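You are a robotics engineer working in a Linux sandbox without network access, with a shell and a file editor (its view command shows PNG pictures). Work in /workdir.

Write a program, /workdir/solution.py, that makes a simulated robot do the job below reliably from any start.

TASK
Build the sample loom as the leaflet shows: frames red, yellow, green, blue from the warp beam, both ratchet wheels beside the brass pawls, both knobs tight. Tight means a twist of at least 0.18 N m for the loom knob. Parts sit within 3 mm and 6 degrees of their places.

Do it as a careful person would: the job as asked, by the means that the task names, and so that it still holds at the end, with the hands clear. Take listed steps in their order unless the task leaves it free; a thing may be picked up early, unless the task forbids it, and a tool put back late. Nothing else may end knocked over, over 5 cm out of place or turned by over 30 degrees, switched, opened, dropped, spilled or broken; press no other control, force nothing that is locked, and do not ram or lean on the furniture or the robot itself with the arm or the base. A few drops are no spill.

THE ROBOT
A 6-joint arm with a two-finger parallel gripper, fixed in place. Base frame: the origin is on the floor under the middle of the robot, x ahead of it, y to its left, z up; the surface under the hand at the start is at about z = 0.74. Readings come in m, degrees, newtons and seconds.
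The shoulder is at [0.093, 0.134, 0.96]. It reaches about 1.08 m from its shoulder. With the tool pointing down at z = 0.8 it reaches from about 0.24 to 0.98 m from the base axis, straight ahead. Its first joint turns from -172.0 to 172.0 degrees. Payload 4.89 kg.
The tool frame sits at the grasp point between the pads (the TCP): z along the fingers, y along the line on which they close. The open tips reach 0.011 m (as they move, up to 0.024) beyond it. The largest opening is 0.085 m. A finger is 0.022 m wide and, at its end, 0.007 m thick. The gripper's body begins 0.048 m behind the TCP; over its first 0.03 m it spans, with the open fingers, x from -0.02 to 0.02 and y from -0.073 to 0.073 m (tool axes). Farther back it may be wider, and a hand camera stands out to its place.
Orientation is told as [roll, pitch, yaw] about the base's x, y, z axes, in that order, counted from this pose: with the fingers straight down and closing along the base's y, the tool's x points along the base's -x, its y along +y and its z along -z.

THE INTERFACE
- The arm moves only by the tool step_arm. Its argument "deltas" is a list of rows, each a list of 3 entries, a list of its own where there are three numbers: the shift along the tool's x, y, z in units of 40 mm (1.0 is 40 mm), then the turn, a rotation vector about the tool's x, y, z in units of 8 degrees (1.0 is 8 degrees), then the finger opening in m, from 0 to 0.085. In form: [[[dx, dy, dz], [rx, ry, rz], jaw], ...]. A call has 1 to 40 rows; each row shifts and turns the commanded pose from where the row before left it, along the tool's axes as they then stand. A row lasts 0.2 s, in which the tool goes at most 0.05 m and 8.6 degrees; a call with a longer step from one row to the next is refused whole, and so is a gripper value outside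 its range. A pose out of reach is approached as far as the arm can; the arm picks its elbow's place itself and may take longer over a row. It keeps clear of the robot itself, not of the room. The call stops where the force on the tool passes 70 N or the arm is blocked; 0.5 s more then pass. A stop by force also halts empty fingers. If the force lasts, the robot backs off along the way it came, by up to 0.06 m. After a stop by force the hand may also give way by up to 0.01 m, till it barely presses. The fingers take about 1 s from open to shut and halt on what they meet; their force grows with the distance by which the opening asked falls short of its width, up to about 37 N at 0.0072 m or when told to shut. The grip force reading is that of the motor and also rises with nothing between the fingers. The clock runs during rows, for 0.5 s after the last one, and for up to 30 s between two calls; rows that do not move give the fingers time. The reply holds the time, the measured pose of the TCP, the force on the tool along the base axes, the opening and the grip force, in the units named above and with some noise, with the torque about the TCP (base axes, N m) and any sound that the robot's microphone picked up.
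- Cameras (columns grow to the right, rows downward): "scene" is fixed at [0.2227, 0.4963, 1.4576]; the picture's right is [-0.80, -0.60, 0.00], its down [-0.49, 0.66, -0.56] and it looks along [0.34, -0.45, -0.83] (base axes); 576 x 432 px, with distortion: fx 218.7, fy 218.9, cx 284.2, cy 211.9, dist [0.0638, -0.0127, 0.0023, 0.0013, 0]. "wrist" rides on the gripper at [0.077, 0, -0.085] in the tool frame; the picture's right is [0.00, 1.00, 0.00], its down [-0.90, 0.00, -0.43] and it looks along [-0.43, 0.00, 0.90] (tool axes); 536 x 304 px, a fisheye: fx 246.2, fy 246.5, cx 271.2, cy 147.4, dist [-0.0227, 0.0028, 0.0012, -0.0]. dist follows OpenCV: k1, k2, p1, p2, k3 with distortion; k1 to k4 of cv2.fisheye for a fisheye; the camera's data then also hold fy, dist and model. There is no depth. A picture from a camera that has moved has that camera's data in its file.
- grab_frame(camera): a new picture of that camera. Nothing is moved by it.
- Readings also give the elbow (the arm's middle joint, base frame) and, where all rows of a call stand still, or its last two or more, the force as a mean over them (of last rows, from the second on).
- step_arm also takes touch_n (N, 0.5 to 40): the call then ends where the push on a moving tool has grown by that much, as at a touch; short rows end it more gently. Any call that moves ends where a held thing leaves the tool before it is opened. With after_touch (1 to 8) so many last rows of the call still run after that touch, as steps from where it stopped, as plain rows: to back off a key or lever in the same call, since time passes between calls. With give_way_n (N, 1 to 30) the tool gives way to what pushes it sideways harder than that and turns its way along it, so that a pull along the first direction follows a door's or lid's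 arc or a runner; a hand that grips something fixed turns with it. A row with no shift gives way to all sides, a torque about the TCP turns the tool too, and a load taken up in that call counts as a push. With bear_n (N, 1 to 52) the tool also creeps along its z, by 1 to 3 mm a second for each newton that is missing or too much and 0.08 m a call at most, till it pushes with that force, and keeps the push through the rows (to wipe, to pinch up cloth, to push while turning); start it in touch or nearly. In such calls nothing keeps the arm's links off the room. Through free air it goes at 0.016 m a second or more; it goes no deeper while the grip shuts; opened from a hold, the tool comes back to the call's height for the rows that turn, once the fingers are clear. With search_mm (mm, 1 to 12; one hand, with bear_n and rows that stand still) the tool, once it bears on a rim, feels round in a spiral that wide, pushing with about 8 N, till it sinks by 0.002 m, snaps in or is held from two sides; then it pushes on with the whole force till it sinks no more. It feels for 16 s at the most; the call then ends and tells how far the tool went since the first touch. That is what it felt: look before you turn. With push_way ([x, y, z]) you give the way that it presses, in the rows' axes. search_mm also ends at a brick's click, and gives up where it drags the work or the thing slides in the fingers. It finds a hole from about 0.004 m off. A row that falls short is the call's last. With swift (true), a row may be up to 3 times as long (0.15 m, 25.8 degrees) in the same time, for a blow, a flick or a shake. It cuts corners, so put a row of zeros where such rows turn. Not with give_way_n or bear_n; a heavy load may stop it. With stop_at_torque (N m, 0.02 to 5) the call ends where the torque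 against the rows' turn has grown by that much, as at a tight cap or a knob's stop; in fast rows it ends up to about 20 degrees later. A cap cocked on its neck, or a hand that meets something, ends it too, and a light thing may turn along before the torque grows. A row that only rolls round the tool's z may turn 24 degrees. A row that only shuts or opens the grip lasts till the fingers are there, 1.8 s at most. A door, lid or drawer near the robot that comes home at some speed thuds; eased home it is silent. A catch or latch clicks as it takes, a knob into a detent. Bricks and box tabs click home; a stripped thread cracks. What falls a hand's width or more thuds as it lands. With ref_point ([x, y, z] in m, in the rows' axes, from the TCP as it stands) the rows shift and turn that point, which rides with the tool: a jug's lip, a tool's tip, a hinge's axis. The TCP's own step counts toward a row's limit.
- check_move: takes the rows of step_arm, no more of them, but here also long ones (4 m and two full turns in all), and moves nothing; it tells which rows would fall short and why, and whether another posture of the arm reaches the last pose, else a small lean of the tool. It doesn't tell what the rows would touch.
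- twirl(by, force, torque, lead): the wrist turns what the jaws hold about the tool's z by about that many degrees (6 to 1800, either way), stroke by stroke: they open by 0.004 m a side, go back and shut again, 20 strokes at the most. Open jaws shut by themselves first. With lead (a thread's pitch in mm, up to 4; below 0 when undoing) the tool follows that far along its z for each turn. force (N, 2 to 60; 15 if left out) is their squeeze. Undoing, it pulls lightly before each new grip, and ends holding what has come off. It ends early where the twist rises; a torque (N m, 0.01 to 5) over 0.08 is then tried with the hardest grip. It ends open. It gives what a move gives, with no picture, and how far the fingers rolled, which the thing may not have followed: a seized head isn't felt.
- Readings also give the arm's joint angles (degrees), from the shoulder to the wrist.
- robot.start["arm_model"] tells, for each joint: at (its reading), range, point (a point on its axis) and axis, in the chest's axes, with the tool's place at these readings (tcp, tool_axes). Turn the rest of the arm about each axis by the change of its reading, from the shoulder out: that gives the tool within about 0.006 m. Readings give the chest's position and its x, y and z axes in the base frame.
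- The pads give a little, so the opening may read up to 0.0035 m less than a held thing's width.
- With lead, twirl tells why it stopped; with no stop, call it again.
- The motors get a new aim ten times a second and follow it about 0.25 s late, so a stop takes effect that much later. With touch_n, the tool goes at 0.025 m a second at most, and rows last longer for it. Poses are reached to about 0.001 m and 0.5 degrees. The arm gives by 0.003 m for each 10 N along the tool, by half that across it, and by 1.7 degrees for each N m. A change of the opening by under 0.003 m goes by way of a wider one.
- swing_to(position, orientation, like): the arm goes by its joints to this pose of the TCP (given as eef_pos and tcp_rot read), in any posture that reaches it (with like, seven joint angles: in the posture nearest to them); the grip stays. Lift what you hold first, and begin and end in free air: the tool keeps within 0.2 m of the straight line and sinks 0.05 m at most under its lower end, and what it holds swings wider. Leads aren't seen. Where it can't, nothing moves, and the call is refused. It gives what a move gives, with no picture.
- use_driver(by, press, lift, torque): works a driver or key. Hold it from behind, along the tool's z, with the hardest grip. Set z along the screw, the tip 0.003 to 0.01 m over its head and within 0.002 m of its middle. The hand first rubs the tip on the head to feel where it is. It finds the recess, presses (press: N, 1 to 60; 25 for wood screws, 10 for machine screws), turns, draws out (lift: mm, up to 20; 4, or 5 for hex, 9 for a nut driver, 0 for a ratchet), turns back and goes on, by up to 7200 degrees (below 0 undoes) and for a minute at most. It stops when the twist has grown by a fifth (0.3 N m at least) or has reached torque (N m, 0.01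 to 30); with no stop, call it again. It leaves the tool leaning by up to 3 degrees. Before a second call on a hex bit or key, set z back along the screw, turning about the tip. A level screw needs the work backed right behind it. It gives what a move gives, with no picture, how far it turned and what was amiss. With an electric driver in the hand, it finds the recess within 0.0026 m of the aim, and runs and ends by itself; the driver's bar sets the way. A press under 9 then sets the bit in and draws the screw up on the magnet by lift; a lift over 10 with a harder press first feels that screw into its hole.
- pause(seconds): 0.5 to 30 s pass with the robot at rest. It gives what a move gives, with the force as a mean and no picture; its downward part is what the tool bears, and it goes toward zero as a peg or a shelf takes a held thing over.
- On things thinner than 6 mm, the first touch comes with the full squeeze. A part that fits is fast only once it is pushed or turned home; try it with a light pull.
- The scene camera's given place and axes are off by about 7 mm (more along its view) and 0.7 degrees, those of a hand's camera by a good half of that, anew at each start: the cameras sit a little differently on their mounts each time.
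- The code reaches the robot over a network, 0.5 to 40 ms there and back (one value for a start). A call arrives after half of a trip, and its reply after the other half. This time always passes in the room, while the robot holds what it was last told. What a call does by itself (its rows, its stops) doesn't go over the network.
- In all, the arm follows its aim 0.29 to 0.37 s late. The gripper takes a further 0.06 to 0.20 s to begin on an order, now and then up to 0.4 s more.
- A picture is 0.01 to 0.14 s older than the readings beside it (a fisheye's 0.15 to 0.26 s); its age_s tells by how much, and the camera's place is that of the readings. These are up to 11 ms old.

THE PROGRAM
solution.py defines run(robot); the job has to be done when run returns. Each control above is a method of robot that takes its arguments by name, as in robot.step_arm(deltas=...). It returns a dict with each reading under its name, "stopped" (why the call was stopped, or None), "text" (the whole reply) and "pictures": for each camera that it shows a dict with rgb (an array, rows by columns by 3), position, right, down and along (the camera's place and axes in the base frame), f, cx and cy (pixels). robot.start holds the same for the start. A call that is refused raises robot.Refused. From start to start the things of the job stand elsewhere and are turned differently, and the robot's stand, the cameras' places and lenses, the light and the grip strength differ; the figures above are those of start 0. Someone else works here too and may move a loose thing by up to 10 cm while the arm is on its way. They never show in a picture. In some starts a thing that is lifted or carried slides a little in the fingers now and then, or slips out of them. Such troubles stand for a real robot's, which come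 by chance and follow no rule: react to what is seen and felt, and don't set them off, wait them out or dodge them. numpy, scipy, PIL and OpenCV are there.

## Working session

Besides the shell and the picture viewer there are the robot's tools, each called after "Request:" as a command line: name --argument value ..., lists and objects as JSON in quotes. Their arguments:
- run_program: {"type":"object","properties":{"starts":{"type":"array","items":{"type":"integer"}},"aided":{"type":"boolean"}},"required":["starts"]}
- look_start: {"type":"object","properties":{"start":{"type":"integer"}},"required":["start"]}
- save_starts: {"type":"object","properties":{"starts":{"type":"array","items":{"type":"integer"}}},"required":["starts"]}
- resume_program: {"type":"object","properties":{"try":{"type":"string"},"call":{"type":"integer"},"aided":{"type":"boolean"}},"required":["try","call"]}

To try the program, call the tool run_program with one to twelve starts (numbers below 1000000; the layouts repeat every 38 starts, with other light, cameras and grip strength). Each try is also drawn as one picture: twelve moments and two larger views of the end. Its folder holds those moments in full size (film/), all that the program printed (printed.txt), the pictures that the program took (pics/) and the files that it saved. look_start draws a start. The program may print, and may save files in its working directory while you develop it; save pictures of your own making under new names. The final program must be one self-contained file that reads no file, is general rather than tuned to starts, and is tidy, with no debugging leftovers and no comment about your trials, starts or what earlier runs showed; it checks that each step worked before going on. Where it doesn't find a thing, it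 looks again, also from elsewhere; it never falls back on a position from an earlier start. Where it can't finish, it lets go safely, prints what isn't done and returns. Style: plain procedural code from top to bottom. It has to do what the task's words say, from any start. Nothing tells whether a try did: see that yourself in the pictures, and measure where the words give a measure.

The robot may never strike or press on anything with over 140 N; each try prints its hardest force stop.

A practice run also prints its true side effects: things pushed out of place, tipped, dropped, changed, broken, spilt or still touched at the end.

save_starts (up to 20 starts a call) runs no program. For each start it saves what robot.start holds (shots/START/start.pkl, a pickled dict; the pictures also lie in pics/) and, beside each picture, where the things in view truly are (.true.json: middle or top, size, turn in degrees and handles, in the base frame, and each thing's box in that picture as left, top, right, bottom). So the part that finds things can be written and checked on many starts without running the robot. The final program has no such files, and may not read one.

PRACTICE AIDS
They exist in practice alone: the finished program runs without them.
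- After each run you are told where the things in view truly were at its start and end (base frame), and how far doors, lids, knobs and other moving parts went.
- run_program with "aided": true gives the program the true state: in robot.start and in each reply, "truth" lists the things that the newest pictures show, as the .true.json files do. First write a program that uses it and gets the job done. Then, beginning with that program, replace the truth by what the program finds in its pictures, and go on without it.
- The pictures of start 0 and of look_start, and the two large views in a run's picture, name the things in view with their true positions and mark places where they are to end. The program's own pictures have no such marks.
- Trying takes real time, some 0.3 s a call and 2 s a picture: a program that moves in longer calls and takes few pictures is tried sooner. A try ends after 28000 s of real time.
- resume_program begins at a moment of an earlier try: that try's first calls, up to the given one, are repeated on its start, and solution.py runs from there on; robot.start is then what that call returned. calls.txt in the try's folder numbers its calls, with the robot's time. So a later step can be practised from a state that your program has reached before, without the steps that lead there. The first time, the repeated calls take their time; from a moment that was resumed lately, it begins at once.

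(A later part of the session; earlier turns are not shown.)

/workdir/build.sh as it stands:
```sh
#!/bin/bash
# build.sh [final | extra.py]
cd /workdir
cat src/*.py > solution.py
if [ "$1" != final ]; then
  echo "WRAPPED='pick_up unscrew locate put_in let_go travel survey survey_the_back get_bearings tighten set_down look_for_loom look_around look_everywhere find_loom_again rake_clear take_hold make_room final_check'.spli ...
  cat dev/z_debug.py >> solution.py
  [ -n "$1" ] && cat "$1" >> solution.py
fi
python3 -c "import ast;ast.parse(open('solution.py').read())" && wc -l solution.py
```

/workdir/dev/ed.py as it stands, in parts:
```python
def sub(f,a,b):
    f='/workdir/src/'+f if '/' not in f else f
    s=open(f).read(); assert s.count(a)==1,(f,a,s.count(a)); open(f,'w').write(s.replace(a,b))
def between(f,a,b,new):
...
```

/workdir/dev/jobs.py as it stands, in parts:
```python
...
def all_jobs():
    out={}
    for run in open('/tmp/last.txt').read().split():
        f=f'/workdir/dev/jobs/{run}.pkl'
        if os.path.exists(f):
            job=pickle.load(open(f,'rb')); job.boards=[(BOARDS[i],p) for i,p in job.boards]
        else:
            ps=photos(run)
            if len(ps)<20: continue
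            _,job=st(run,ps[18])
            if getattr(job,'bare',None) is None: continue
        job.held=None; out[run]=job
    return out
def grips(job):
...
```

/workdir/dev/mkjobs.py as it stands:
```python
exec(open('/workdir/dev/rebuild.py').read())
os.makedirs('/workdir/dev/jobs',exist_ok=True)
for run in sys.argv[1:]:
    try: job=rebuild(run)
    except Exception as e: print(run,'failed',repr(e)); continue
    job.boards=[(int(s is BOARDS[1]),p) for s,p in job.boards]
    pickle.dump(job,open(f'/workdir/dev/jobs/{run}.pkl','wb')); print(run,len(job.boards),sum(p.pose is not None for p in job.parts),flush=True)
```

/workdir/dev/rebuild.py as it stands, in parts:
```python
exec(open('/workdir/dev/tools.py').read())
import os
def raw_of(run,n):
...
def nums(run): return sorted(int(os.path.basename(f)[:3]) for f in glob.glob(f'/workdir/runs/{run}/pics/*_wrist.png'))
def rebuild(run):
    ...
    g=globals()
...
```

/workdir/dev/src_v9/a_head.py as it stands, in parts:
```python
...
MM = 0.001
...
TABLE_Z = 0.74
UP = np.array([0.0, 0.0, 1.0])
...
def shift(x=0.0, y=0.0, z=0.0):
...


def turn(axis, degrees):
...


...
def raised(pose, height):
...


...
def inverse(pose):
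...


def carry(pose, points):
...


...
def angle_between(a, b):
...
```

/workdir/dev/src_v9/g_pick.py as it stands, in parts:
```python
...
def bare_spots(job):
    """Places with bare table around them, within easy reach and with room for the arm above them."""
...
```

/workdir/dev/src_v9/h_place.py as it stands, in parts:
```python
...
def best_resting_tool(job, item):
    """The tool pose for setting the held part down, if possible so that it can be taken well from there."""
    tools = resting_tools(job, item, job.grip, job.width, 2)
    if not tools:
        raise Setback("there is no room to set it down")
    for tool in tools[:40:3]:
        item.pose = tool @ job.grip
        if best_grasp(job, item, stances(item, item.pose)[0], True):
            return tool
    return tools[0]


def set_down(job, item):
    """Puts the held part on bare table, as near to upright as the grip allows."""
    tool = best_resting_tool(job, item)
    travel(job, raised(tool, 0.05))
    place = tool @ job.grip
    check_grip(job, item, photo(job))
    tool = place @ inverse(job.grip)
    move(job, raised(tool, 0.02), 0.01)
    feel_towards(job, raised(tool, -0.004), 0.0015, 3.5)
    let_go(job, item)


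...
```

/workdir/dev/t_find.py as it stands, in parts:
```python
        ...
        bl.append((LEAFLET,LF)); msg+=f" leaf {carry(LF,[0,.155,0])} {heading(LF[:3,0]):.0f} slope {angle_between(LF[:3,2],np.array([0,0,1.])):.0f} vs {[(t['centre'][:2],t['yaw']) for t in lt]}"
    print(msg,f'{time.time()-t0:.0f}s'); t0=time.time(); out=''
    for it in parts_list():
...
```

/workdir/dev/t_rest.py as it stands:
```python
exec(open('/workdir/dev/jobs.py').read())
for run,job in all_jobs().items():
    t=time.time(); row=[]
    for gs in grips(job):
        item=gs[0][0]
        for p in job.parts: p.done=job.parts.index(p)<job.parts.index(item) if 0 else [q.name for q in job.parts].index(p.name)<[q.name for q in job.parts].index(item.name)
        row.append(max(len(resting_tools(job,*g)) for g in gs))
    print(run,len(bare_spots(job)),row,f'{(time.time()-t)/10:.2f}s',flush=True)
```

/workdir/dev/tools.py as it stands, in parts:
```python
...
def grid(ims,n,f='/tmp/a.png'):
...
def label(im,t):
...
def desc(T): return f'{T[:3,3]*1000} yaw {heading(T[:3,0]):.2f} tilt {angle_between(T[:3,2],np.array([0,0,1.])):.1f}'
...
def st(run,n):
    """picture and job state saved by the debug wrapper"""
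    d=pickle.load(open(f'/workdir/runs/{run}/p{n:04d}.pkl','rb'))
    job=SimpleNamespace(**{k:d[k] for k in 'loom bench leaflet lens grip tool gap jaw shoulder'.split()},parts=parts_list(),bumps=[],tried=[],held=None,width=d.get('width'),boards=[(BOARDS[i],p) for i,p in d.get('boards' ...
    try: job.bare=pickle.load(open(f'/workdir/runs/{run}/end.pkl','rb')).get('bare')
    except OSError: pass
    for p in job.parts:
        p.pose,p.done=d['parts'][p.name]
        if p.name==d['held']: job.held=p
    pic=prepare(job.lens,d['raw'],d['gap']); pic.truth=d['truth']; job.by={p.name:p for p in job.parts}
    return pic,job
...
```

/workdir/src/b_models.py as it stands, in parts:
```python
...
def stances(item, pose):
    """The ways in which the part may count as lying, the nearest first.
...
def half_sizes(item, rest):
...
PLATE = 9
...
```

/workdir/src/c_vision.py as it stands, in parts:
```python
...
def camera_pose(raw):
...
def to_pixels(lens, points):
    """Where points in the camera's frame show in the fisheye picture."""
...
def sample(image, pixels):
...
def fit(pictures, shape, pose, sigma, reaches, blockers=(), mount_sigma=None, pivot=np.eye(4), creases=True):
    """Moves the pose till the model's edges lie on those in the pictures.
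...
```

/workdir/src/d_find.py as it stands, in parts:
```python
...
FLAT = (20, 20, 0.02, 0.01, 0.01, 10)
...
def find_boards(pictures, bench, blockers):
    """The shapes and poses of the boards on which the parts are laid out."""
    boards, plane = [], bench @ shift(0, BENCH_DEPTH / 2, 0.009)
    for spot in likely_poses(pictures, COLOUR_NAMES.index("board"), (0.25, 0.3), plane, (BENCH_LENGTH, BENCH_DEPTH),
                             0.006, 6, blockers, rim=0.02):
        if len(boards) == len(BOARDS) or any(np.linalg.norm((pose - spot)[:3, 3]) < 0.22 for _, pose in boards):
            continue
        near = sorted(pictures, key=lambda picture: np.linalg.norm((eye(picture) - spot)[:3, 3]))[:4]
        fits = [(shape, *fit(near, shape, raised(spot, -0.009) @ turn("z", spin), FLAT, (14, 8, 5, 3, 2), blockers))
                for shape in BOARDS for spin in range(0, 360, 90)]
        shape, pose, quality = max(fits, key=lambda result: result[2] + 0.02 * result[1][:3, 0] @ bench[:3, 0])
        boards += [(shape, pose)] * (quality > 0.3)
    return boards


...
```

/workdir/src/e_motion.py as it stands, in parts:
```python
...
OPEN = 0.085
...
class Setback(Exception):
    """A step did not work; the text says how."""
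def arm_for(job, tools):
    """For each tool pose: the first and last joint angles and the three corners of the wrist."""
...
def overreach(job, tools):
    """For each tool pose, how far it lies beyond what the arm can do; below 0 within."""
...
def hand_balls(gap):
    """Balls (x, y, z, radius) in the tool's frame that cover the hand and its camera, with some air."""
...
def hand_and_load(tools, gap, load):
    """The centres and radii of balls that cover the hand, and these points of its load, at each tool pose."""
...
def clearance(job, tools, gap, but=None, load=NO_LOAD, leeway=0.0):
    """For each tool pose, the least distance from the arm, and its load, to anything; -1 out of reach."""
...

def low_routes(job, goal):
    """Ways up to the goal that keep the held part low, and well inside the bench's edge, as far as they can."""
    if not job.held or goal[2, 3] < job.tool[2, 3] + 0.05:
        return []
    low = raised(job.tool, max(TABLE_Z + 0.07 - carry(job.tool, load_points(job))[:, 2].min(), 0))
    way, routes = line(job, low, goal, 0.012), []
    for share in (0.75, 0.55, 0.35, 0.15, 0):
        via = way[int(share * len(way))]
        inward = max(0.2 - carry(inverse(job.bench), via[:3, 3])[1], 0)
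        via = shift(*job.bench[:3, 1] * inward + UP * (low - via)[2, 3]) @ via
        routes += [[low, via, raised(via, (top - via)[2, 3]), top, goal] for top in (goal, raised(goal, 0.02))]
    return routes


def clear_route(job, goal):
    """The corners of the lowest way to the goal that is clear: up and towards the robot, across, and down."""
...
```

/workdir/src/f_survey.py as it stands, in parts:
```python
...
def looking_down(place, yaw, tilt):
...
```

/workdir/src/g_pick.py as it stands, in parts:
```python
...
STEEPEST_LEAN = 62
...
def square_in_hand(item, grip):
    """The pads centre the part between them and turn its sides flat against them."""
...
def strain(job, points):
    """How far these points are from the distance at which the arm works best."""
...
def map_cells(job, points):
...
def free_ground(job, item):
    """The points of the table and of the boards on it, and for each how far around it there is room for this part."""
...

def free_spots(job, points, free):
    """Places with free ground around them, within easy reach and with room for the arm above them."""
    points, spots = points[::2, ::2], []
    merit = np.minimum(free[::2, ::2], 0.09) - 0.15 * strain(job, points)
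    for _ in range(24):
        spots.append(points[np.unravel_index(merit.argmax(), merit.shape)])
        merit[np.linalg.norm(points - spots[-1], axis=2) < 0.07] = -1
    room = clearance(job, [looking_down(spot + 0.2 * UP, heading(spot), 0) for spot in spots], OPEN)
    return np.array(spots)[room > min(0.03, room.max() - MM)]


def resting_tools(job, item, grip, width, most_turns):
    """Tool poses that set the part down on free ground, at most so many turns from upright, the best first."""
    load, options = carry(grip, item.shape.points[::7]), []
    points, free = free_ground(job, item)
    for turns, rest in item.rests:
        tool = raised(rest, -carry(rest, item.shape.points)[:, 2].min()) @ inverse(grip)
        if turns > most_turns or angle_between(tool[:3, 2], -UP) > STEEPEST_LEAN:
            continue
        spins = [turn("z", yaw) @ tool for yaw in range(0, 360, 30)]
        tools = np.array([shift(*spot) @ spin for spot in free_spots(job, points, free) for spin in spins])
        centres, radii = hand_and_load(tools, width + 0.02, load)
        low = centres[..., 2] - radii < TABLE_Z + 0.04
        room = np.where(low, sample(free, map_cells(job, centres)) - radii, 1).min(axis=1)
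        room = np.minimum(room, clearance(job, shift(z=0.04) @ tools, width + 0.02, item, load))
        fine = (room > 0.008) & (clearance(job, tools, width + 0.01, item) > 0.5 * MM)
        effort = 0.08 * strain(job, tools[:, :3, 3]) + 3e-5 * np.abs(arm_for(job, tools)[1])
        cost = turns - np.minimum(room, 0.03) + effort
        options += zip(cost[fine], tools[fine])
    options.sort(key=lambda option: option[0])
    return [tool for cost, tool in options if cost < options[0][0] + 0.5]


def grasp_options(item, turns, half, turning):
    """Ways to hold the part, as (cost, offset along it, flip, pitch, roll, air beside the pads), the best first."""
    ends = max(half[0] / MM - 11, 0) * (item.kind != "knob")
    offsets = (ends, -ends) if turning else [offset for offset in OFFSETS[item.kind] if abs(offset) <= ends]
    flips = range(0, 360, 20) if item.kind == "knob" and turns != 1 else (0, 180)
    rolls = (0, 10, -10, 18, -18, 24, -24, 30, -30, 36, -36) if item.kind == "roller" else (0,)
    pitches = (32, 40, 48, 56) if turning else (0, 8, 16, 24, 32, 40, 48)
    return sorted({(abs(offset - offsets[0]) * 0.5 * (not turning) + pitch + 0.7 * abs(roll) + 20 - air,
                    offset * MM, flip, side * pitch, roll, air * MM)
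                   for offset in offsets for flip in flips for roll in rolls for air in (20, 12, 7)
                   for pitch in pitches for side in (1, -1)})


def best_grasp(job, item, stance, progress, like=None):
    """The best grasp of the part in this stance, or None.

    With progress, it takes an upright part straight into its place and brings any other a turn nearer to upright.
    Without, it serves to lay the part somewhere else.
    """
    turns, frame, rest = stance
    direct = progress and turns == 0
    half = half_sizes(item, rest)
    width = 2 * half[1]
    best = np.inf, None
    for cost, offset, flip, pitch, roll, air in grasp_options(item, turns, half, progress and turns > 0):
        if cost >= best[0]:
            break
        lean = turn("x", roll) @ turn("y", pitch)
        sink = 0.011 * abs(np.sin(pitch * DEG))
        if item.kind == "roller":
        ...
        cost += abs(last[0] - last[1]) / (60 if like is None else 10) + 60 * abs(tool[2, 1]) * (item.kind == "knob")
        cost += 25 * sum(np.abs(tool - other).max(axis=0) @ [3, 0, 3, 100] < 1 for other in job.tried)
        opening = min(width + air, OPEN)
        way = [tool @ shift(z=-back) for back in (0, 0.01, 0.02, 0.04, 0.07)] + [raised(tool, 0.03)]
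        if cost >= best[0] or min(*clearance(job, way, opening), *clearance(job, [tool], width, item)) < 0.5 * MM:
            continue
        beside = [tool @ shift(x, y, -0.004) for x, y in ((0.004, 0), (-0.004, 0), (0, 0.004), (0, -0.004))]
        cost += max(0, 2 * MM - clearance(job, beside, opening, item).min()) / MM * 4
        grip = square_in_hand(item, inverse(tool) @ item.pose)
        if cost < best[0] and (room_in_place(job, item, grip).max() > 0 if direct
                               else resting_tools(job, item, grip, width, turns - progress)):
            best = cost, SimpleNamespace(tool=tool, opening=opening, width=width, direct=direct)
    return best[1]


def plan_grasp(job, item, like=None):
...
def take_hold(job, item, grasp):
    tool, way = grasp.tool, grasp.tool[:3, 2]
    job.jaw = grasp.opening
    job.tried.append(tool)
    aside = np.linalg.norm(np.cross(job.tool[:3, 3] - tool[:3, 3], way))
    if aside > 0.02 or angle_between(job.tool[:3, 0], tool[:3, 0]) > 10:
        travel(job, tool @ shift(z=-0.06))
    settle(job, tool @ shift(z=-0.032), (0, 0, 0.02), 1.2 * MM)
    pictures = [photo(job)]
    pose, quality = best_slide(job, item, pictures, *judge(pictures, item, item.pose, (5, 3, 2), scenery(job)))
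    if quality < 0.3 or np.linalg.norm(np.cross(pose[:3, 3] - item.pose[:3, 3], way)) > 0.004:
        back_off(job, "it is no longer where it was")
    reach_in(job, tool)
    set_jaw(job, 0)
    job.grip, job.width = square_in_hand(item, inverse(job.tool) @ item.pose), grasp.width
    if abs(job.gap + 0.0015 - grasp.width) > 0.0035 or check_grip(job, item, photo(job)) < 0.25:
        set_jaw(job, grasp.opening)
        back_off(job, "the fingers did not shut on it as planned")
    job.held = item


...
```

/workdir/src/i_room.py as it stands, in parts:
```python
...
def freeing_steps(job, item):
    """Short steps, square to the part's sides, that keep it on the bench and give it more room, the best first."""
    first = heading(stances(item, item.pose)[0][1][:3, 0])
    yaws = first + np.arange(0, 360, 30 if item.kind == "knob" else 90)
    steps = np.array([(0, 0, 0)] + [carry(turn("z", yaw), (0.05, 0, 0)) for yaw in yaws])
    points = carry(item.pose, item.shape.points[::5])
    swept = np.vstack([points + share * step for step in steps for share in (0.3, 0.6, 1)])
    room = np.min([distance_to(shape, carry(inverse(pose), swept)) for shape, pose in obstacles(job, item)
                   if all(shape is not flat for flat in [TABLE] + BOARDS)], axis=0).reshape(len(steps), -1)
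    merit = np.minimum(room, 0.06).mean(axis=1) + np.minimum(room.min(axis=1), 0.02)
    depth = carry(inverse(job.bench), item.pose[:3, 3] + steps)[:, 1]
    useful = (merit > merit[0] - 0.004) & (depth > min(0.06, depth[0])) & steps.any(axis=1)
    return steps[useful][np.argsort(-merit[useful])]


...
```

```bash
cd /workdir; export OMP_NUM_THREADS=1; python3 - <<'E'
exec(open('/workdir/dev/ed.py').read())
sub('d_find.py','BENCH_DEPTH / 2, 0.009)','BENCH_DEPTH / 2, PLATE * MM)')
sub('d_find.py','''        fits = [(shape, *fit(near, shape, raised(spot, -0.009) @ turn("z", spin), FLAT, (14, 8, 5, 3, 2), blockers))
                for shape in BOARDS for spin in range(0, 360, 90)]
''','''        guesses = [raised(spot, -PLATE * MM) @ turn("z", spin) for spin in range(0, 360, 90)]
        fits = [(shape, *fit(near, shape, guess, FLAT, (14, 8, 5, 3, 2), blockers))
                for shape in BOARDS for guess in guesses]
''')
between('g_pick.py','def resting_tools','def grasp_options','''def resting_tools(job, item, grip, width, most_turns, give=0.0):
    """Tool poses that set the part down on free ground, at most so many turns from upright, the best first.

    The room asked for around the hand is less by give.
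    """
    load, balls, options = carry(grip, item.shape.points[::7]), hand_balls(width + 0.01), []
    points, free = free_ground(job, item)
    for turns, rest in item.rests:
        tool = raised(rest, -carry(rest, item.shape.points)[:, 2].min()) @ inverse(grip)
        air = (carry(tool, balls[:, :3])[:, 2] - balls[:, 3]).min() + give
        if turns > most_turns or angle_between(tool[:3, 2], -UP) > STEEPEST_LEAN or air < 0.5 * MM:
            continue
        spins = [turn("z", yaw) @ tool for yaw in range(0, 360, 30)]
        tools = np.array([shift(*spot) @ spin for spot in free_spots(job, points, free) for spin in spins])
        centres, radii = hand_and_load(tools, width + 0.02, load)
        low = centres[..., 2] - radii < TABLE_Z + 0.04
        room = np.where(low, sample(free, map_cells(job, centres)) - radii, 1).min(axis=1)
        room = np.minimum(room, clearance(job, raised(tools, 0.04), width + 0.02, item, load))
        fine = (room > 0.008 - give) & (clearance(job, raised(tools, give), width + 0.01, item) > 0.5 * MM)
        effort = 0.08 * strain(job, tools[:, :3, 3]) + 3e-5 * np.abs(arm_for(job, tools)[1])
        cost = turns - np.minimum(room, 0.03) + effort
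        options += zip(cost[fine], tools[fine])
    options.sort(key=lambda option: option[0])
    return [tool for cost, tool in options if cost < options[0][0] + 0.5]


''')
sub('h_place.py','''    """The tool pose for setting the held part down, if possible so that it can be taken well from there."""
    tools = resting_tools(job, item, job.grip, job.width, 2)
    if not tools:
        raise Setback("there is no room to set it down")
''','''    """The tool pose for setting the held part down, if possible so that it can be taken well from there.

    Where there is no other room, it goes back to where it lay.
    """
    tools = resting_tools(job, item, job.grip, job.width, 2, give=2 * MM) or [item.pose @ inverse(job.grip)]
''')
sub('h_place.py','Puts the held part on bare table,','Puts the held part on free ground,')
s=open('/workdir/dev/jobs.py').read().replace("job.held=None; out","job.bare=(job.bare[0],job.bare[1]>0); job.held=None; out"); open('/workdir/dev/jobs.py','w').write(s.replace('s*40,0','s*48,0'))
s=open('/workdir/dev/tools.py').read().replace("    except OSError: pass\n","    except OSError: pass\n    if getattr(job,'bare',None): job.bare=(job.bare[0],job.bare[1]>0)\n"); open('/workdir/dev/tools.py','w').write(s)
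s=open('/workdir/dev/t_rest.py').read().replace("len(bare_spots(job))","len(job.boards)"); open('/workdir/dev/t_rest.py','w').write(s)
E
python3 dev/mkjobs.py 031_start29; python3 dev/t_rest.py; python3 - <<'E'
exec(open('/workdir/dev/jobs.py').read())
job=all_jobs()['031_start29']; ims=[]
for k in (2,11):
    for p in job.parts[:k]: p.done=True
    pts,free=free_ground(job,job.parts[k]); im=np.clip(free*2500+(free>0)*40,0,255).astype(np.uint8); im=np.dstack([im,im,im*(pts[...,2]<0.745)]).astype(np.uint8).copy()
    for c in map_cells(job,free_spots(job,pts,free)): cv2.circle(im,tuple(c.round().astype(int).tolist()),2,(255,0,0),-1)
    ims.append(cv2.resize(im[::-1],None,fx=2,fy=2))
grid(ims,2)
E
```

```text
031_start29 2 13
024_start0 0 [110, 170, 109, 84, 110, 85, 19] 0.07s
031_start419 2 [39, 86, 107, 45, 21, 10, 9] 0.10s
030_start40 2 [40, 87, 102, 47, 42, 25, 9] 0.08s
023_start41 0 [59, 99, 76, 48, 55, 45, 11] 0.07s
028_start42 2 [27, 63, 95, 33, 16, 14, 10] 0.08s
030_start44 2 [110, 154, 149, 85, 102, 74, 32] 0.11s
031_start540 2 [28, 77, 115, 48, 25, 14, 9] 0.10s
025_start47 0 [91, 131, 112, 61, 89, 69, 16] 0.09s
030_start48 2 [21, 69, 92, 37, 25, 15, 10] 0.10s
023_start49 0 [42, 78, 63, 36, 44, 31, 6] 0.07s
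030_start88 2 [53, 106, 110, 64, 48, 31, 17] 0.09s
030_start52 2 [30, 65, 103, 37, 24, 20, 8] 0.08s
028_start53 2 [52, 120, 115, 60, 38, 31, 12] 0.09s
024_start54 0 [21, 48, 84, 23, 21, 18, 2] 0.07s
023_start55 0 [96, 146, 96, 68, 82, 70, 21] 0.07s
024_start57 0 [82, 144, 129, 66, 78, 60, 8] 0.08s
028_start58 2 [11, 57, 96, 35, 12, 3, 7] 0.08s
027_start21 0 [46, 90, 69, 50, 36, 30, 6] 0.06s
027_start22 0 [19, 44, 80, 22, 11, 10, 0] 0.08s
030_start99 2 [29, 75, 110, 43, 26, 17, 10] 0.09s
027_start24 0 [37, 80, 87, 45, 28, 19, 3] 0.07s
031_start215 2 [29, 77, 103, 44, 36, 25, 9] 0.09s
027_start26 0 [7, 45, 60, 29, 5, 3, 0] 0.06s
027_start27 0 [85, 153, 108, 79, 72, 57, 14] 0.07s
027_start28 0 [36, 76, 70, 43, 28, 20, 2] 0.07s
031_start29 2 [5, 56, 104, 40, 1, 2, 11] 0.08s
031_start30 2 [95, 159, 143, 77, 85, 59, 32] 0.09s
031_start31 2 [29, 78, 95, 45, 28, 22, 10] 0.08s
031_start32 2 [50, 101, 102, 50, 53, 44, 13] 0.09s
031_start33 2 [63, 138, 116, 69, 59, 42, 13] 0.09s
031_start34 2 [35, 90, 122, 53, 35, 20, 11] 0.10s
031_start35 2 [47, 96, 113, 48, 59, 43, 15] 0.09s
031_start36 2 [60, 124, 96, 62, 59, 46, 12] 0.09s
031_start37 2 [21, 64, 74, 37, 20, 11, 5] 0.08s
```

View /tmp/a.png

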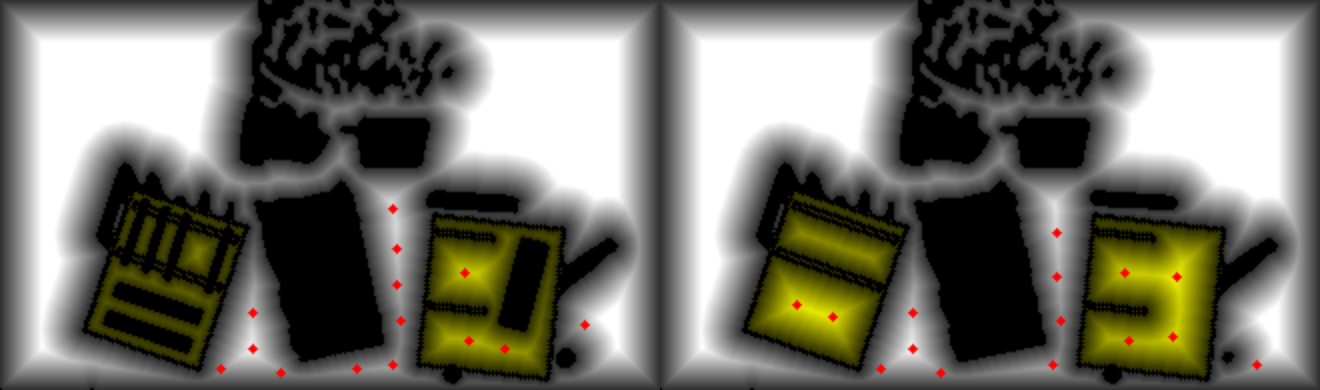

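```bash
cd /workdir; export OMP_NUM_THREADS=1; python3 - <<'E'
exec(open('/workdir/dev/ed.py').read())
between('g_pick.py','def free_spots','def grasp_options','''def roomy_tools(job, item, tool, gap, load):
    """Poses like this one, which is given over the origin, at free places all over the bench; each with its cost."""
    points, free = free_ground(job, item)
    spots = points[::4, ::4][((free > 0.012) & (strain(job, points) < 0.42))[::4, ::4]]
    tools, room = [], []
    for yaw in range(0, 360, 20):
        tools.append(np.tile(turn("z", yaw) @ tool, (len(spots), 1, 1)))
        (centres,), radii = hand_and_load(tools[-1][:1], gap, load)
        low = centres[:, 2] - radii < 0.035
        room.append((sample(free, map_cells(job, spots[:, None] + centres[low])) - radii[low]).min(axis=1))
        tools[-1][:, :3, 3] += spots
    tools, room = np.vstack(tools), np.concatenate(room)
    cost = 0.08 * strain(job, tools[:, :3, 3]) + 3e-5 * np.abs(arm_for(job, tools)[1]) - np.minimum(room, 0.03)
    fine = np.flatnonzero((room > 0.008) & (overreach(job, tools) < 0))
    chosen = best_and_some(fine[np.argsort(cost[fine])], 300)
    return tools[chosen], cost[chosen]


def best_and_some(ranked, count):
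    """At most count of these: all of the first, and ever fewer of the later ones."""
    return ranked[np.unique(np.geomspace(1, len(ranked), count).astype(int)) - 1] if len(ranked) > count else ranked


def resting_tools(job, item, grip, width, most_turns, give=0.0):
    """Tool poses that set the part down on free ground, at most so many turns from upright, the best first.

    With give, the finger tips may meet the ground that much before the part does.
    """
    load, balls = carry(grip, item.shape.points[::7]), hand_balls(width + 0.01)
    for turns in range(most_turns + 1):
        options = []
        for rest in [rest for count, rest in item.rests if count == turns]:
            tool = raised(rest, -carry(rest, item.shape.points)[:, 2].min()) @ inverse(grip)
            air = (carry(tool, balls[:, :3])[:, 2] - balls[:, 3]).min() + give
            if angle_between(tool[:3, 2], -UP) > STEEPEST_LEAN or air < 0.5 * MM:
                continue
            tools, cost = roomy_tools(job, item, tool, width + 0.02, load)
            above = np.tile(job.bench @ looking_down(UP, 90, 0), (len(tools), 1, 1))
            above[:, :3, 3] = (tools @ grip)[:, :3, 3] * [1, 1, 0] + (TABLE_Z + 0.2) * UP
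            room = clearance(job, raised(tools, 0.04), width + 0.02, item, load)
            fine = (room > 0.008) & (clearance(job, raised(tools, give), width + 0.01, item) > 0.5 * MM)
            fine &= clearance(job, above, OPEN, item) > 0.03
            options += zip((cost - 0.5 * np.minimum(room, 0.03))[fine], tools[fine])
        if options:
            return [tool for _, tool in sorted(options, key=lambda option: option[0])]
    return []


''')
sub('h_place.py','for tool in tools[:40:3]:','for tool in best_and_some(np.array(tools), 14):')
s=open('/workdir/src/g_pick.py').read()
i=s.index('def best_and_some'); j=s.index('def resting_tools'); f=s[i:j]; s=s[:i]+s[j:]; s=s.replace('def roomy_tools',f+'def roomy_tools'); open('/workdir/src/g_pick.py','w').write(s)
E
python3 dev/t_rest.py; cat > dev/t_rest3.py <<'E'
exec(open('/workdir/dev/jobs.py').read())
J=all_jobs(); ims=[]
for run in ('031_start29','031_start37','031_start419','028_start58'):
  job=J[run]
  for gs in [grips(job)[i] for i in (1,4,6)]:
    item=gs[0][0]; k=[p.name for p in job.parts].index(item.name)
    for i,p in enumerate(job.parts): p.done=i<k
    pts,free=free_ground(job,item); im=np.clip(free*1500+(free>0)*60,0,255).astype(np.uint8); im=np.dstack([im,im,im*(pts[...,2]<0.745)]).astype(np.uint8).copy()
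    for g in gs:
        ts=resting_tools(job,*g)
        for t in ts: cv2.circle(im,tuple(map_cells(job,(t@g[1])[:3,3]).round().astype(int).tolist()),0,(255,0,0),-1)
        if ts:
            keep=item.pose; job.grip,job.width,job.held=g[1],g[2],item; t0=time.time(); t=best_resting_tool(job,item); print(run,item.name,desc(t@g[1]),time.time()-t0); item.pose=keep; job.held=None
            for c in map_cells(job,carry(t@g[1],item.shape.points)): cv2.circle(im,tuple(c.round().astype(int).tolist()),0,(0,90,255),-1)
    ims.append(cv2.resize(im[::-1],None,fx=1.4,fy=1.4))
grid(ims,3)
E
python3 dev/t_rest3.py
```

```text
024_start0 0 [115, 149, 135, 125, 121, 108, 71] 0.12s
031_start419 2 [127, 177, 187, 160, 125, 114, 98] 0.11s
030_start40 2 [133, 175, 188, 136, 131, 111, 112] 0.12s
023_start41 0 [101, 144, 170, 128, 100, 80, 51] 0.11s
028_start42 2 [95, 162, 167, 127, 112, 122, 109] 0.12s
030_start44 2 [172, 189, 169, 167, 176, 164, 133] 0.13s
031_start540 2 [105, 170, 189, 154, 115, 97, 108] 0.10s
025_start47 0 [155, 180, 183, 154, 155, 144, 82] 0.10s
030_start48 2 [76, 158, 178, 134, 87, 97, 106] 0.09s
023_start49 0 [122, 146, 143, 122, 129, 111, 64] 0.08s
030_start88 2 [142, 176, 187, 149, 146, 134, 102] 0.11s
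030_start52 2 [101, 175, 182, 147, 83, 118, 81] 0.12s
028_start53 2 [102, 177, 172, 146, 134, 117, 91] 0.13s
024_start54 0 [91, 152, 160, 134, 111, 96, 27] 0.07s
023_start55 0 [128, 159, 123, 125, 134, 120, 74] 0.10s
024_start57 0 [134, 182, 181, 126, 129, 125, 64] 0.10s
028_start58 2 [64, 149, 165, 112, 89, 106, 85] 0.10s
027_start21 0 [133, 173, 186, 143, 139, 123, 67] 0.09s
027_start22 0 [83, 164, 175, 130, 102, 94, 20] 0.09s
030_start99 2 [110, 177, 186, 153, 126, 106, 77] 0.11s
027_start24 0 [106, 174, 178, 126, 113, 104, 52] 0.10s
031_start215 2 [74, 160, 162, 141, 82, 73, 57] 0.13s
027_start26 0 [73, 171, 176, 113, 96, 38, 7] 0.11s
027_start27 0 [139, 181, 181, 151, 139, 125, 59] 0.11s
027_start28 0 [138, 179, 186, 141, 130, 120, 42] 0.10s
031_start29 2 [95, 170, 184, 145, 87, 85, 113] 0.12s
031_start30 2 [131, 164, 155, 135, 129, 137, 95] 0.17s
031_start31 2 [123, 178, 189, 156, 120, 112, 89] 0.12s
031_start32 2 [113, 169, 175, 150, 129, 117, 87] 0.15s
031_start33 2 [146, 181, 193, 151, 136, 116, 103] 0.15s
031_start34 2 [134, 179, 191, 148, 127, 119, 105] 0.12s
031_start35 2 [108, 157, 160, 136, 148, 127, 104] 0.14s
031_start36 2 [135, 158, 168, 132, 145, 139, 109] 0.13s
031_start37 2 [104, 160, 172, 142, 132, 120, 76] 0.11s
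031_start29 red heddle frame [ 543.94 -221.8   780.  ] yaw -40.00 tilt 0.0 0.16544771194458008
031_start29 back cross beam [ 566.57 -221.81  749.05] yaw -40.00 tilt 0.0 0.16415715217590332
031_start29 first knob [ 555.27 -187.87  749.05] yaw -160.00 tilt 0.0 0.16757941246032715
031_start37 red heddle frame [ 511.75 -234.92  780.  ] yaw 40.00 tilt 0.0 0.15068483352661133
031_start37 back cross beam [ 286.57 -688.02  758.05] yaw -40.00 tilt 0.0 0.1238410472869873
031_start37 first knob [ 354.56 -733.11  758.05] yaw -40.00 tilt 0.0 0.15750503540039062
031_start419 red heddle frame [ 433.4  -498.23  780.  ] yaw -40.00 tilt 0.0 0.1557905673980713
031_start419 back cross beam [ 286.02 -667.68  758.05] yaw -40.00 tilt 0.0 0.16131234169006348
031_start419 first knob [ 353.82 -713.05  758.05] yaw -40.00 tilt 0.0 0.1674044132232666
028_start58 red heddle frame [ 443.76 -346.76  780.  ] yaw -60.00 tilt 0.0 0.15315842628479004
028_start58 back cross beam [ 127.74 -619.18  749.05] yaw -100.00 tilt 0.0 0.15891623497009277
028_start58 first knob [ 433.18 -607.01  758.05] yaw -20.00 tilt 0.0 0.17949986457824707
```

View /tmp/a.png

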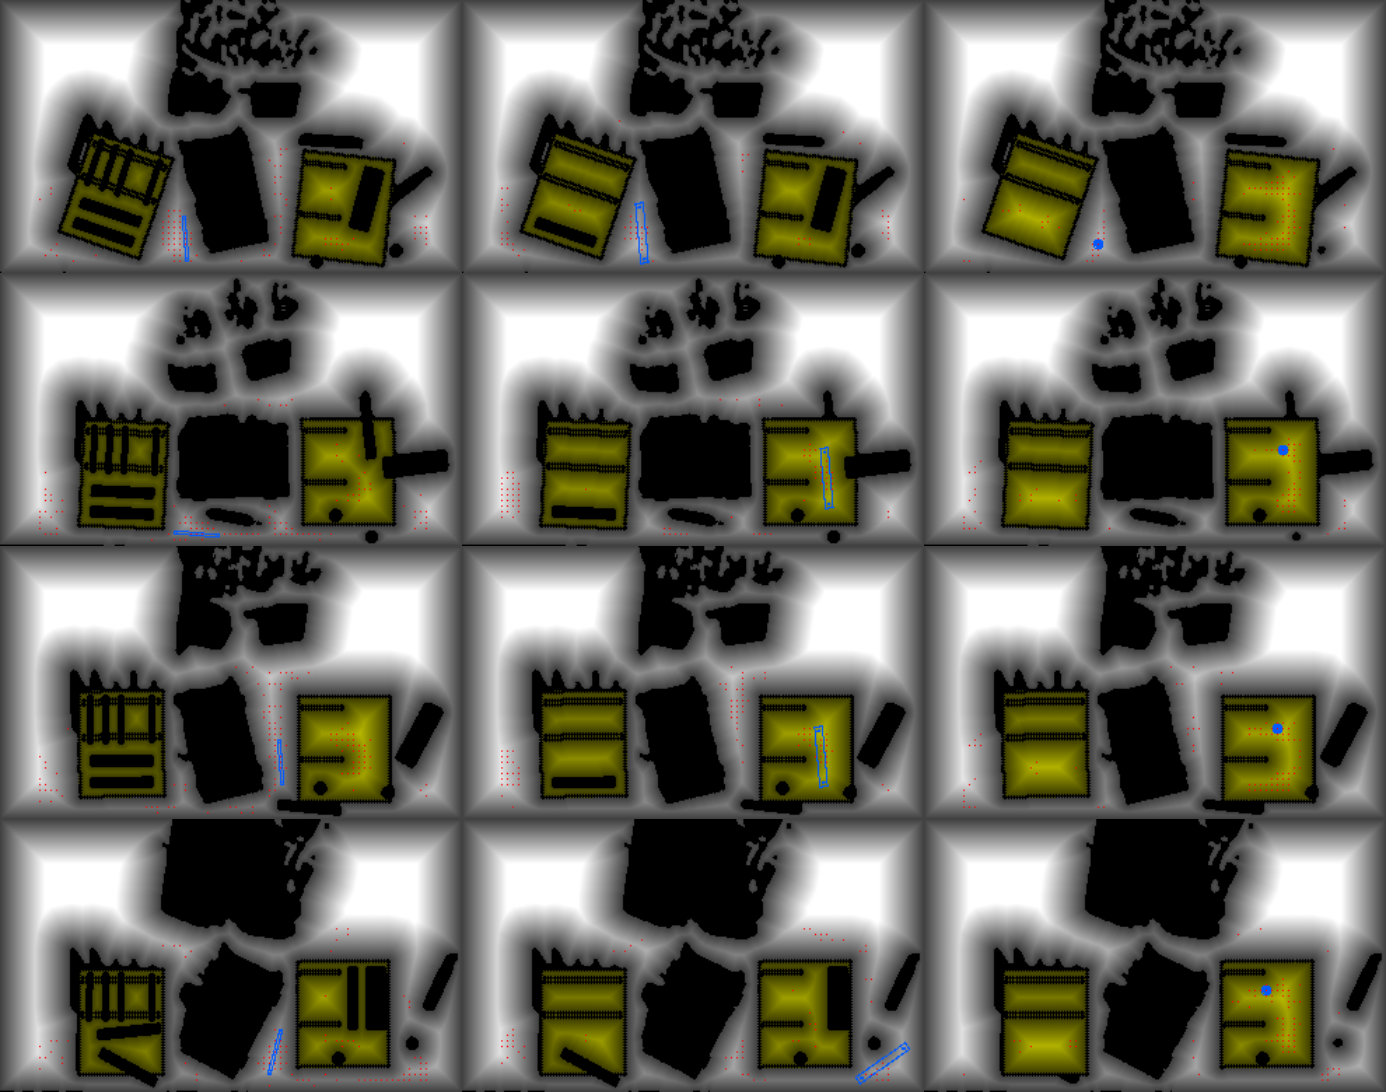

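```bash
cd /workdir; export OMP_NUM_THREADS=1; python3 - <<'E'
exec(open('/workdir/dev/ed.py').read())
sub('g_pick.py','''    fine = np.flatnonzero((room > 0.008)''','''    cost += 0.3 * np.maximum(0.14 - depth_on_bench(job, tools[:, :3, 3]), 0)
    fine = np.flatnonzero((room > 0.008)''')
sub('e_motion.py','''def low_routes(job, goal):''','''def depth_on_bench(job, points):
    """How far these points are behind the bench's front edge."""
    return carry(inverse(job.bench), points)[..., 1]


def low_routes(job, goal):''')
sub('e_motion.py','carry(inverse(job.bench), via[:3, 3])[1]','depth_on_bench(job, via[:3, 3])')
sub('i_room.py','carry(inverse(job.bench), item.pose[:3, 3] + steps)[:, 1]','depth_on_bench(job, item.pose[:3, 3] + steps)')
E
cat > dev/t_knob.py <<'E'
exec(open('/workdir/dev/jobs.py').read())
rng=np.random.default_rng(int(sys.argv[1])); J=[(r,j) for r,j in all_jobs().items() if j.boards]
names=sys.argv[2].split(',')
for run,job in J:
    out=[]; t0=time.time()
    for name in names:
        item={p.name.split()[0]:p for p in job.parts}[name]; k=[p.name for p in job.parts].index(item.name)
        for i,p in enumerate(job.parts): p.done=i<k
        home=item.pose
        for ri in ((1,2) if item.kind=='knob' else (4,)):
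            rest=item.rests[ri][1]
            if item.kind=='knob':
                ground=TABLE_Z+(0.009 if home[2,3]>0.754 else 0); item.pose=shift(*home[:2,3],ground+half_sizes(item,rest)[2])@turn('z',rng.uniform(0,360))@rest
            else:
                pts,free=free_ground(job,item)
                for _ in range(3000):
                    i,j=rng.integers(5,90),rng.integers(60,270); item.pose=raised(shift(*pts[i,j]),half_sizes(item,rest)[2])@turn('z',rng.uniform(0,360))@rest
                    if sample(free,map_cells(job,carry(item.pose,item.shape.points))).min()>0.006: break
            seq=''
            for _ in range(6):
                job.held=None; g=plan_grasp(job,item); seq+=str(stances(item,item.pose)[0][0])
                if g is None: seq+='X'; break
                if g.direct: seq+='.'; break
                job.grip,job.width,job.held,job.tool=square_in_hand(item,inverse(g.tool)@item.pose),g.width,item,raised(g.tool,0.03)
                tool=best_resting_tool(job,item)
                try: clear_route(job,raised(tool,0.05))
                except Setback: seq+='R'
                item.pose=tool@job.grip; job.tool=tool
            out.append(seq)
        item.pose=home; job.held=None
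    print(run,out,f'{time.time()-t0:.0f}s',flush=True)
E
(timeout 500 python3 dev/t_knob.py 0 first,second > /tmp/k1.txt 2>&1 & timeout 500 python3 dev/t_knob.py 1 red,back > /tmp/k2.txt 2>&1; wait); cat /tmp/k1.txt /tmp/k2.txt
```

```text
031_start419 ['210.', '10.', '210.', '10.'] 5s
030_start40 ['210.', '10.', '210.', '10.'] 4s
028_start42 ['210.', '10.', '210.', '10.'] 3s
030_start44 ['210.', '10.', '210.', '110.'] 5s
031_start540 ['210.', '10.', '210.', '10.'] 6s
030_start48 ['210.', '10.', '210.', '10.'] 5s
030_start88 ['210.', '10.', '210.', '110.'] 6s
030_start52 ['210.', '110.', '210.', '10.'] 5s
028_start53 ['210.', '110.', '210.', '110.'] 5s
028_start58 ['210.', '10.', '210.', '10.'] 4s
030_start99 ['210.', '10.', '210.', '10.'] 5s
031_start215 ['210.', '10.', '210.', '10.'] 4s
031_start29 ['210.', '10.', '2210.', '110.'] 7s
031_start30 ['210.', '10.', '210.', '10.'] 5s
031_start31 ['210.', '10.', '210.', '110.'] 6s
031_start32 ['210.', '10.', '210.', '10.'] 4s
031_start33 ['210.', '10.', '210.', '10.'] 8s
031_start34 ['210.', '10.', '210.', '110.'] 5s
031_start35 ['210.', '10.', '210.', '110.'] 3s
031_start36 ['210.', '110.', '210.', '10.'] 6s
031_start37 ['210.', '110.', '210.', '10.'] 3s
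031_start419 ['210000', '210.'] 346s
030_start40 ['210.', '2210.'] 4s
028_start42 ['210.', '210.'] 3s
030_start44 ['210.', '2210.'] 4s
```

```bash
cd /workdir; export OMP_NUM_THREADS=1; python3 - <<'E'
exec(open('/workdir/dev/ed.py').read())
sub('g_pick.py','''    direct = progress and turns == 0
''','''    direct, pose = progress and turns == 0, frame @ rest if turns else frame
''')
sub('g_pick.py','''grip = square_in_hand(item, inverse(tool) @ item.pose)
        if cost''','''grip = square_in_hand(item, inverse(tool) @ pose)
        if cost''')
sub('g_pick.py','SimpleNamespace(tool=tool, opening','SimpleNamespace(tool=tool, pose=pose, opening')
sub('g_pick.py','inverse(job.tool) @ item.pose), grasp.width','inverse(job.tool) @ grasp.pose), grasp.width')
sub('/workdir/dev/t_knob.py','inverse(g.tool)@item.pose','inverse(g.tool)@g.pose')
E
(timeout 400 python3 dev/t_knob.py 2 first,castle,reed > /tmp/k1.txt 2>&1 & timeout 400 python3 dev/t_knob.py 1 red,back > /tmp/k2.txt 2>&1; wait); cat /tmp/k1.txt /tmp/k2.txt
```

```text
031_start419 ['210.', '10.', '210.', '210.'] 5s
030_start40 ['210.', '10.', '210.', '210.'] 3s
028_start42 ['210.', '10.', '210.', '2210.'] 6s
030_start44 ['210.', '10.', '210.', '210.'] 4s
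031_start540 ['210.', '10.', '210.', '210.'] 4s
030_start48 ['210.', '110.', '210.', '210.'] 6s
030_start88 ['210.', '10.', '210.', '210.'] 5s
030_start52 ['210.', '10.', '210.', '210.'] 5s
028_start53 ['210.', '110.', '210.', '210.'] 5s
028_start58 ['210.', '10.', '210.', '210.'] 3s
030_start99 ['210.', '10.', '210.', '210.'] 5s
031_start215 ['210.', '10.', '210.', '2210.'] 8s
031_start29 ['210.', '110.', '210.', '2X'] 8s
031_start30 ['210.', '110.', '210.', '210.'] 5s
031_start31 ['210.', '10.', '210.', '210.'] 5s
031_start32 ['210.', '10.', '210.', '210.'] 5s
031_start33 ['210.', '10.', '210.', '210.'] 6s
031_start34 ['210.', '10.', '210.', '210.'] 6s
031_start35 ['210.', '110.', '210.', '210.'] 4s
031_start36 ['210.', '10.', '210.', '210.'] 5s
031_start37 ['210.', '110.', '210.', '210.'] 4s
031_start419 ['210.', '210.'] 3s
030_start40 ['210.', '2210.'] 4s
028_start42 ['210.', '210.'] 3s
030_start44 ['210.', '2210.'] 4s
031_start540 ['210.', '210.'] 2s
030_start48 ['210.', '210.'] 2s
030_start88 ['210.', '210.'] 3s
030_start52 ['2210.', '210.'] 6s
028_start53 ['2210.', '210.'] 5s
028_start58 ['2X', '210.'] 5s
030_start99 ['210.', '210.'] 4s
031_start215 ['2210.', '210.'] 5s
031_start29 ['2210.', '210.'] 6s
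031_start30 ['210.', '210.'] 3s
031_start31 ['210.', '210.'] 2s
031_start32 ['210.', '210.'] 3s
031_start33 ['210.', '210.'] 3s
031_start34 ['210.', '210.'] 3s
031_start35 ['210.', '210.'] 3s
031_start36 ['2X', '210.'] 4s
031_start37 ['2X', '210.'] 3s
```

```bash
cd /workdir; export OMP_NUM_THREADS=1; ls runs/031_start30/film; cat > dev/wheels2.py <<'E'
exec(open('/workdir/dev/rebuild.py').read())
ims=[]
for run in sys.argv[1:]:
    f=f'/workdir/dev/jobs/{run}.pkl'
    if os.path.exists(f): job=pickle.load(open(f,'rb'))
    else: job=rebuild(run)
    best=None
    for n in nums(run):
        if not 95<n<330: continue
        r=raw_of(run,n) if 0 else json.load(open(f'/workdir/runs/{run}/pics/{n:03d}_wrist.json'))
        cam=camera_pose(r)@job.lens.correction; loc=carry(inverse(job.loom),cam[:3,3])
        px=to_pixels(job.lens,carry(inverse(cam)@job.loom,[(x*MM,-0.088,0.045) for x in (-100,102.6)]))
        ok=(px[:,0]>40).all()&(px[:,0]<500).all()&(px[:,1]>15).all()&((px[:,1]<170)|(np.abs(px[:,0]-271)>120)&(px[:,1]<230)).all()
        s=ok*1+min(-loc[1],0.12)*3-np.linalg.norm(loc)*0.8+(n>125)*0.3
        if best is None or s>best[0]: best=s,n,px
    im=(255*(raw_of(run,best[1])['rgb']/255)**0.7).astype(np.uint8)
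    for q in best[2]: cv2.circle(im,tuple(q.round().astype(int).tolist()),24,(255,0,255),1)
    ims.append(label(im,f'{run} {best[1]}'))
grid(ims,3)
E
python3 dev/wheels2.py $(ls runs | grep ^031)
```

```text
00_0s.png
01_35s.png
02_100s.png
03_135s.png
04_172s.png
05_244s.png
06_309s.png
07_426s.png
08_531s.png
09_658s.png
10_1003s.png
11_1072s.png
```

View /tmp/a.png

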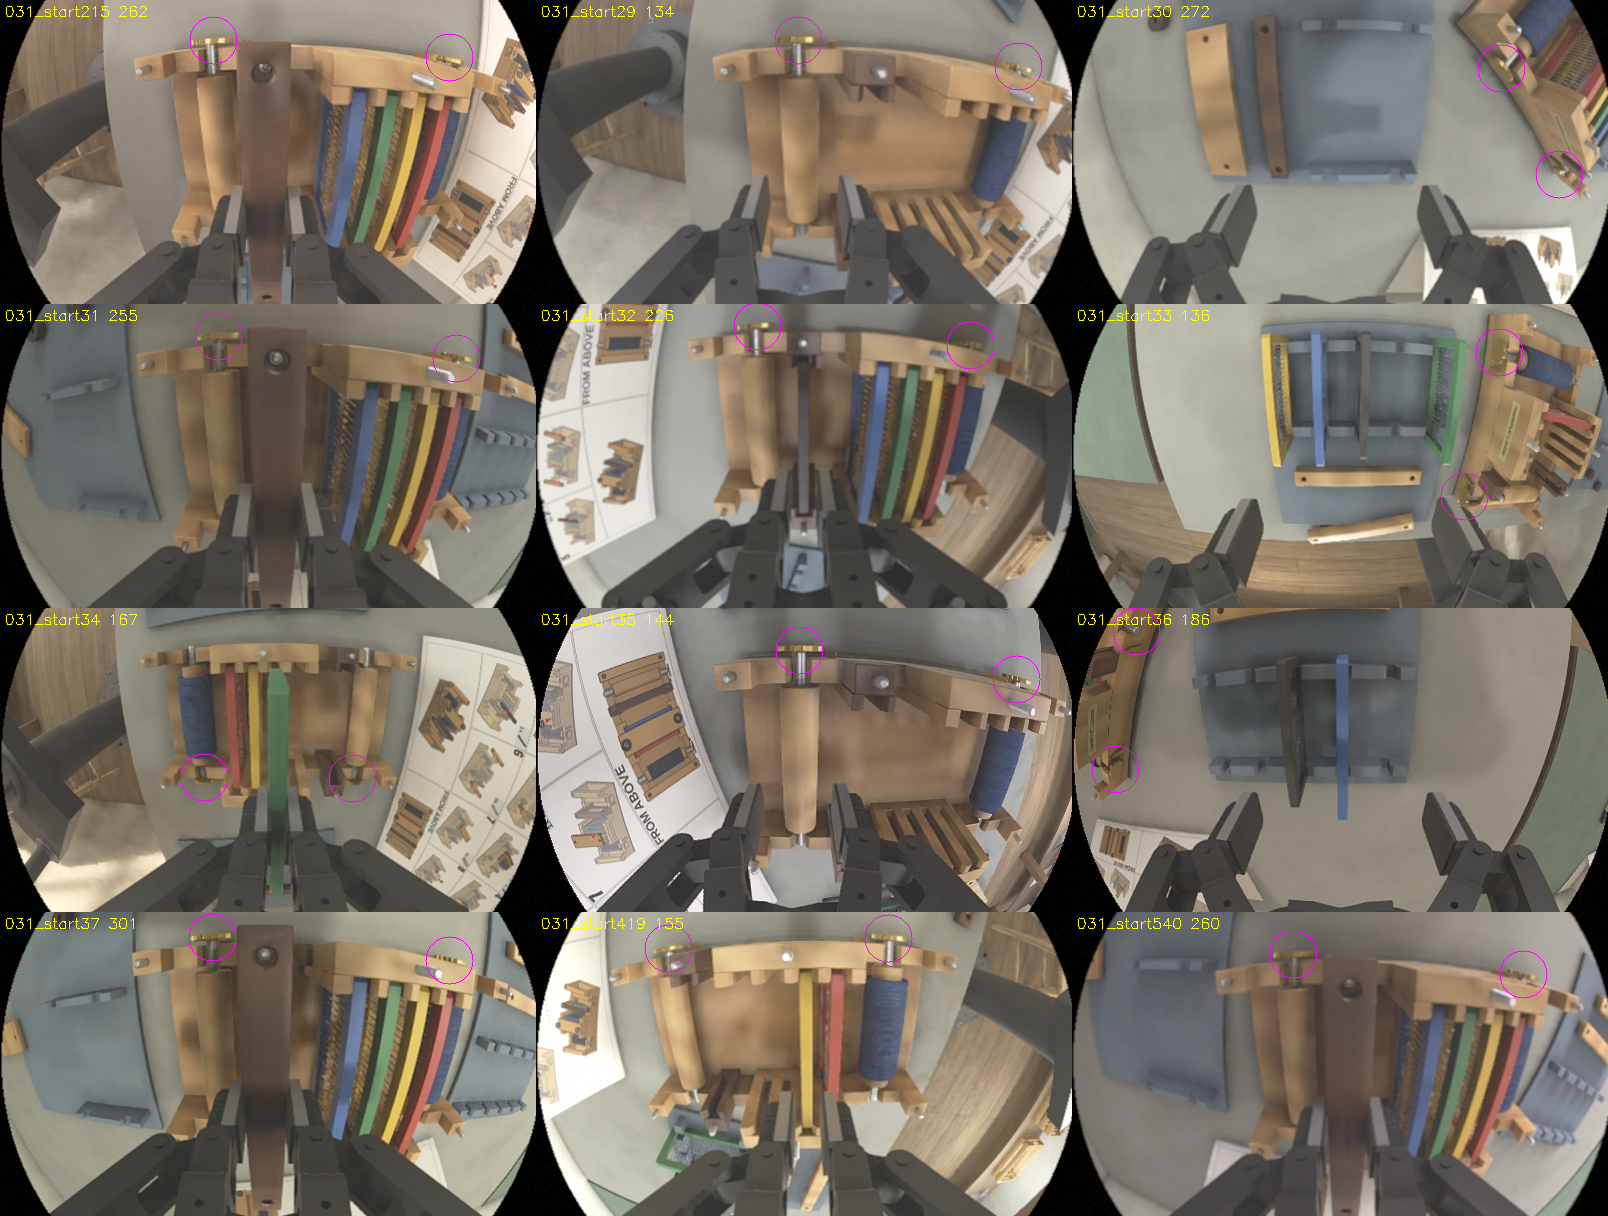

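```bash
cd /workdir; cp -r src dev/src_v11; ./build.sh; df -h . | tail -1
```

```text
1918 solution.py
/dev/vda        252G  8.0G   74G  10% /
```

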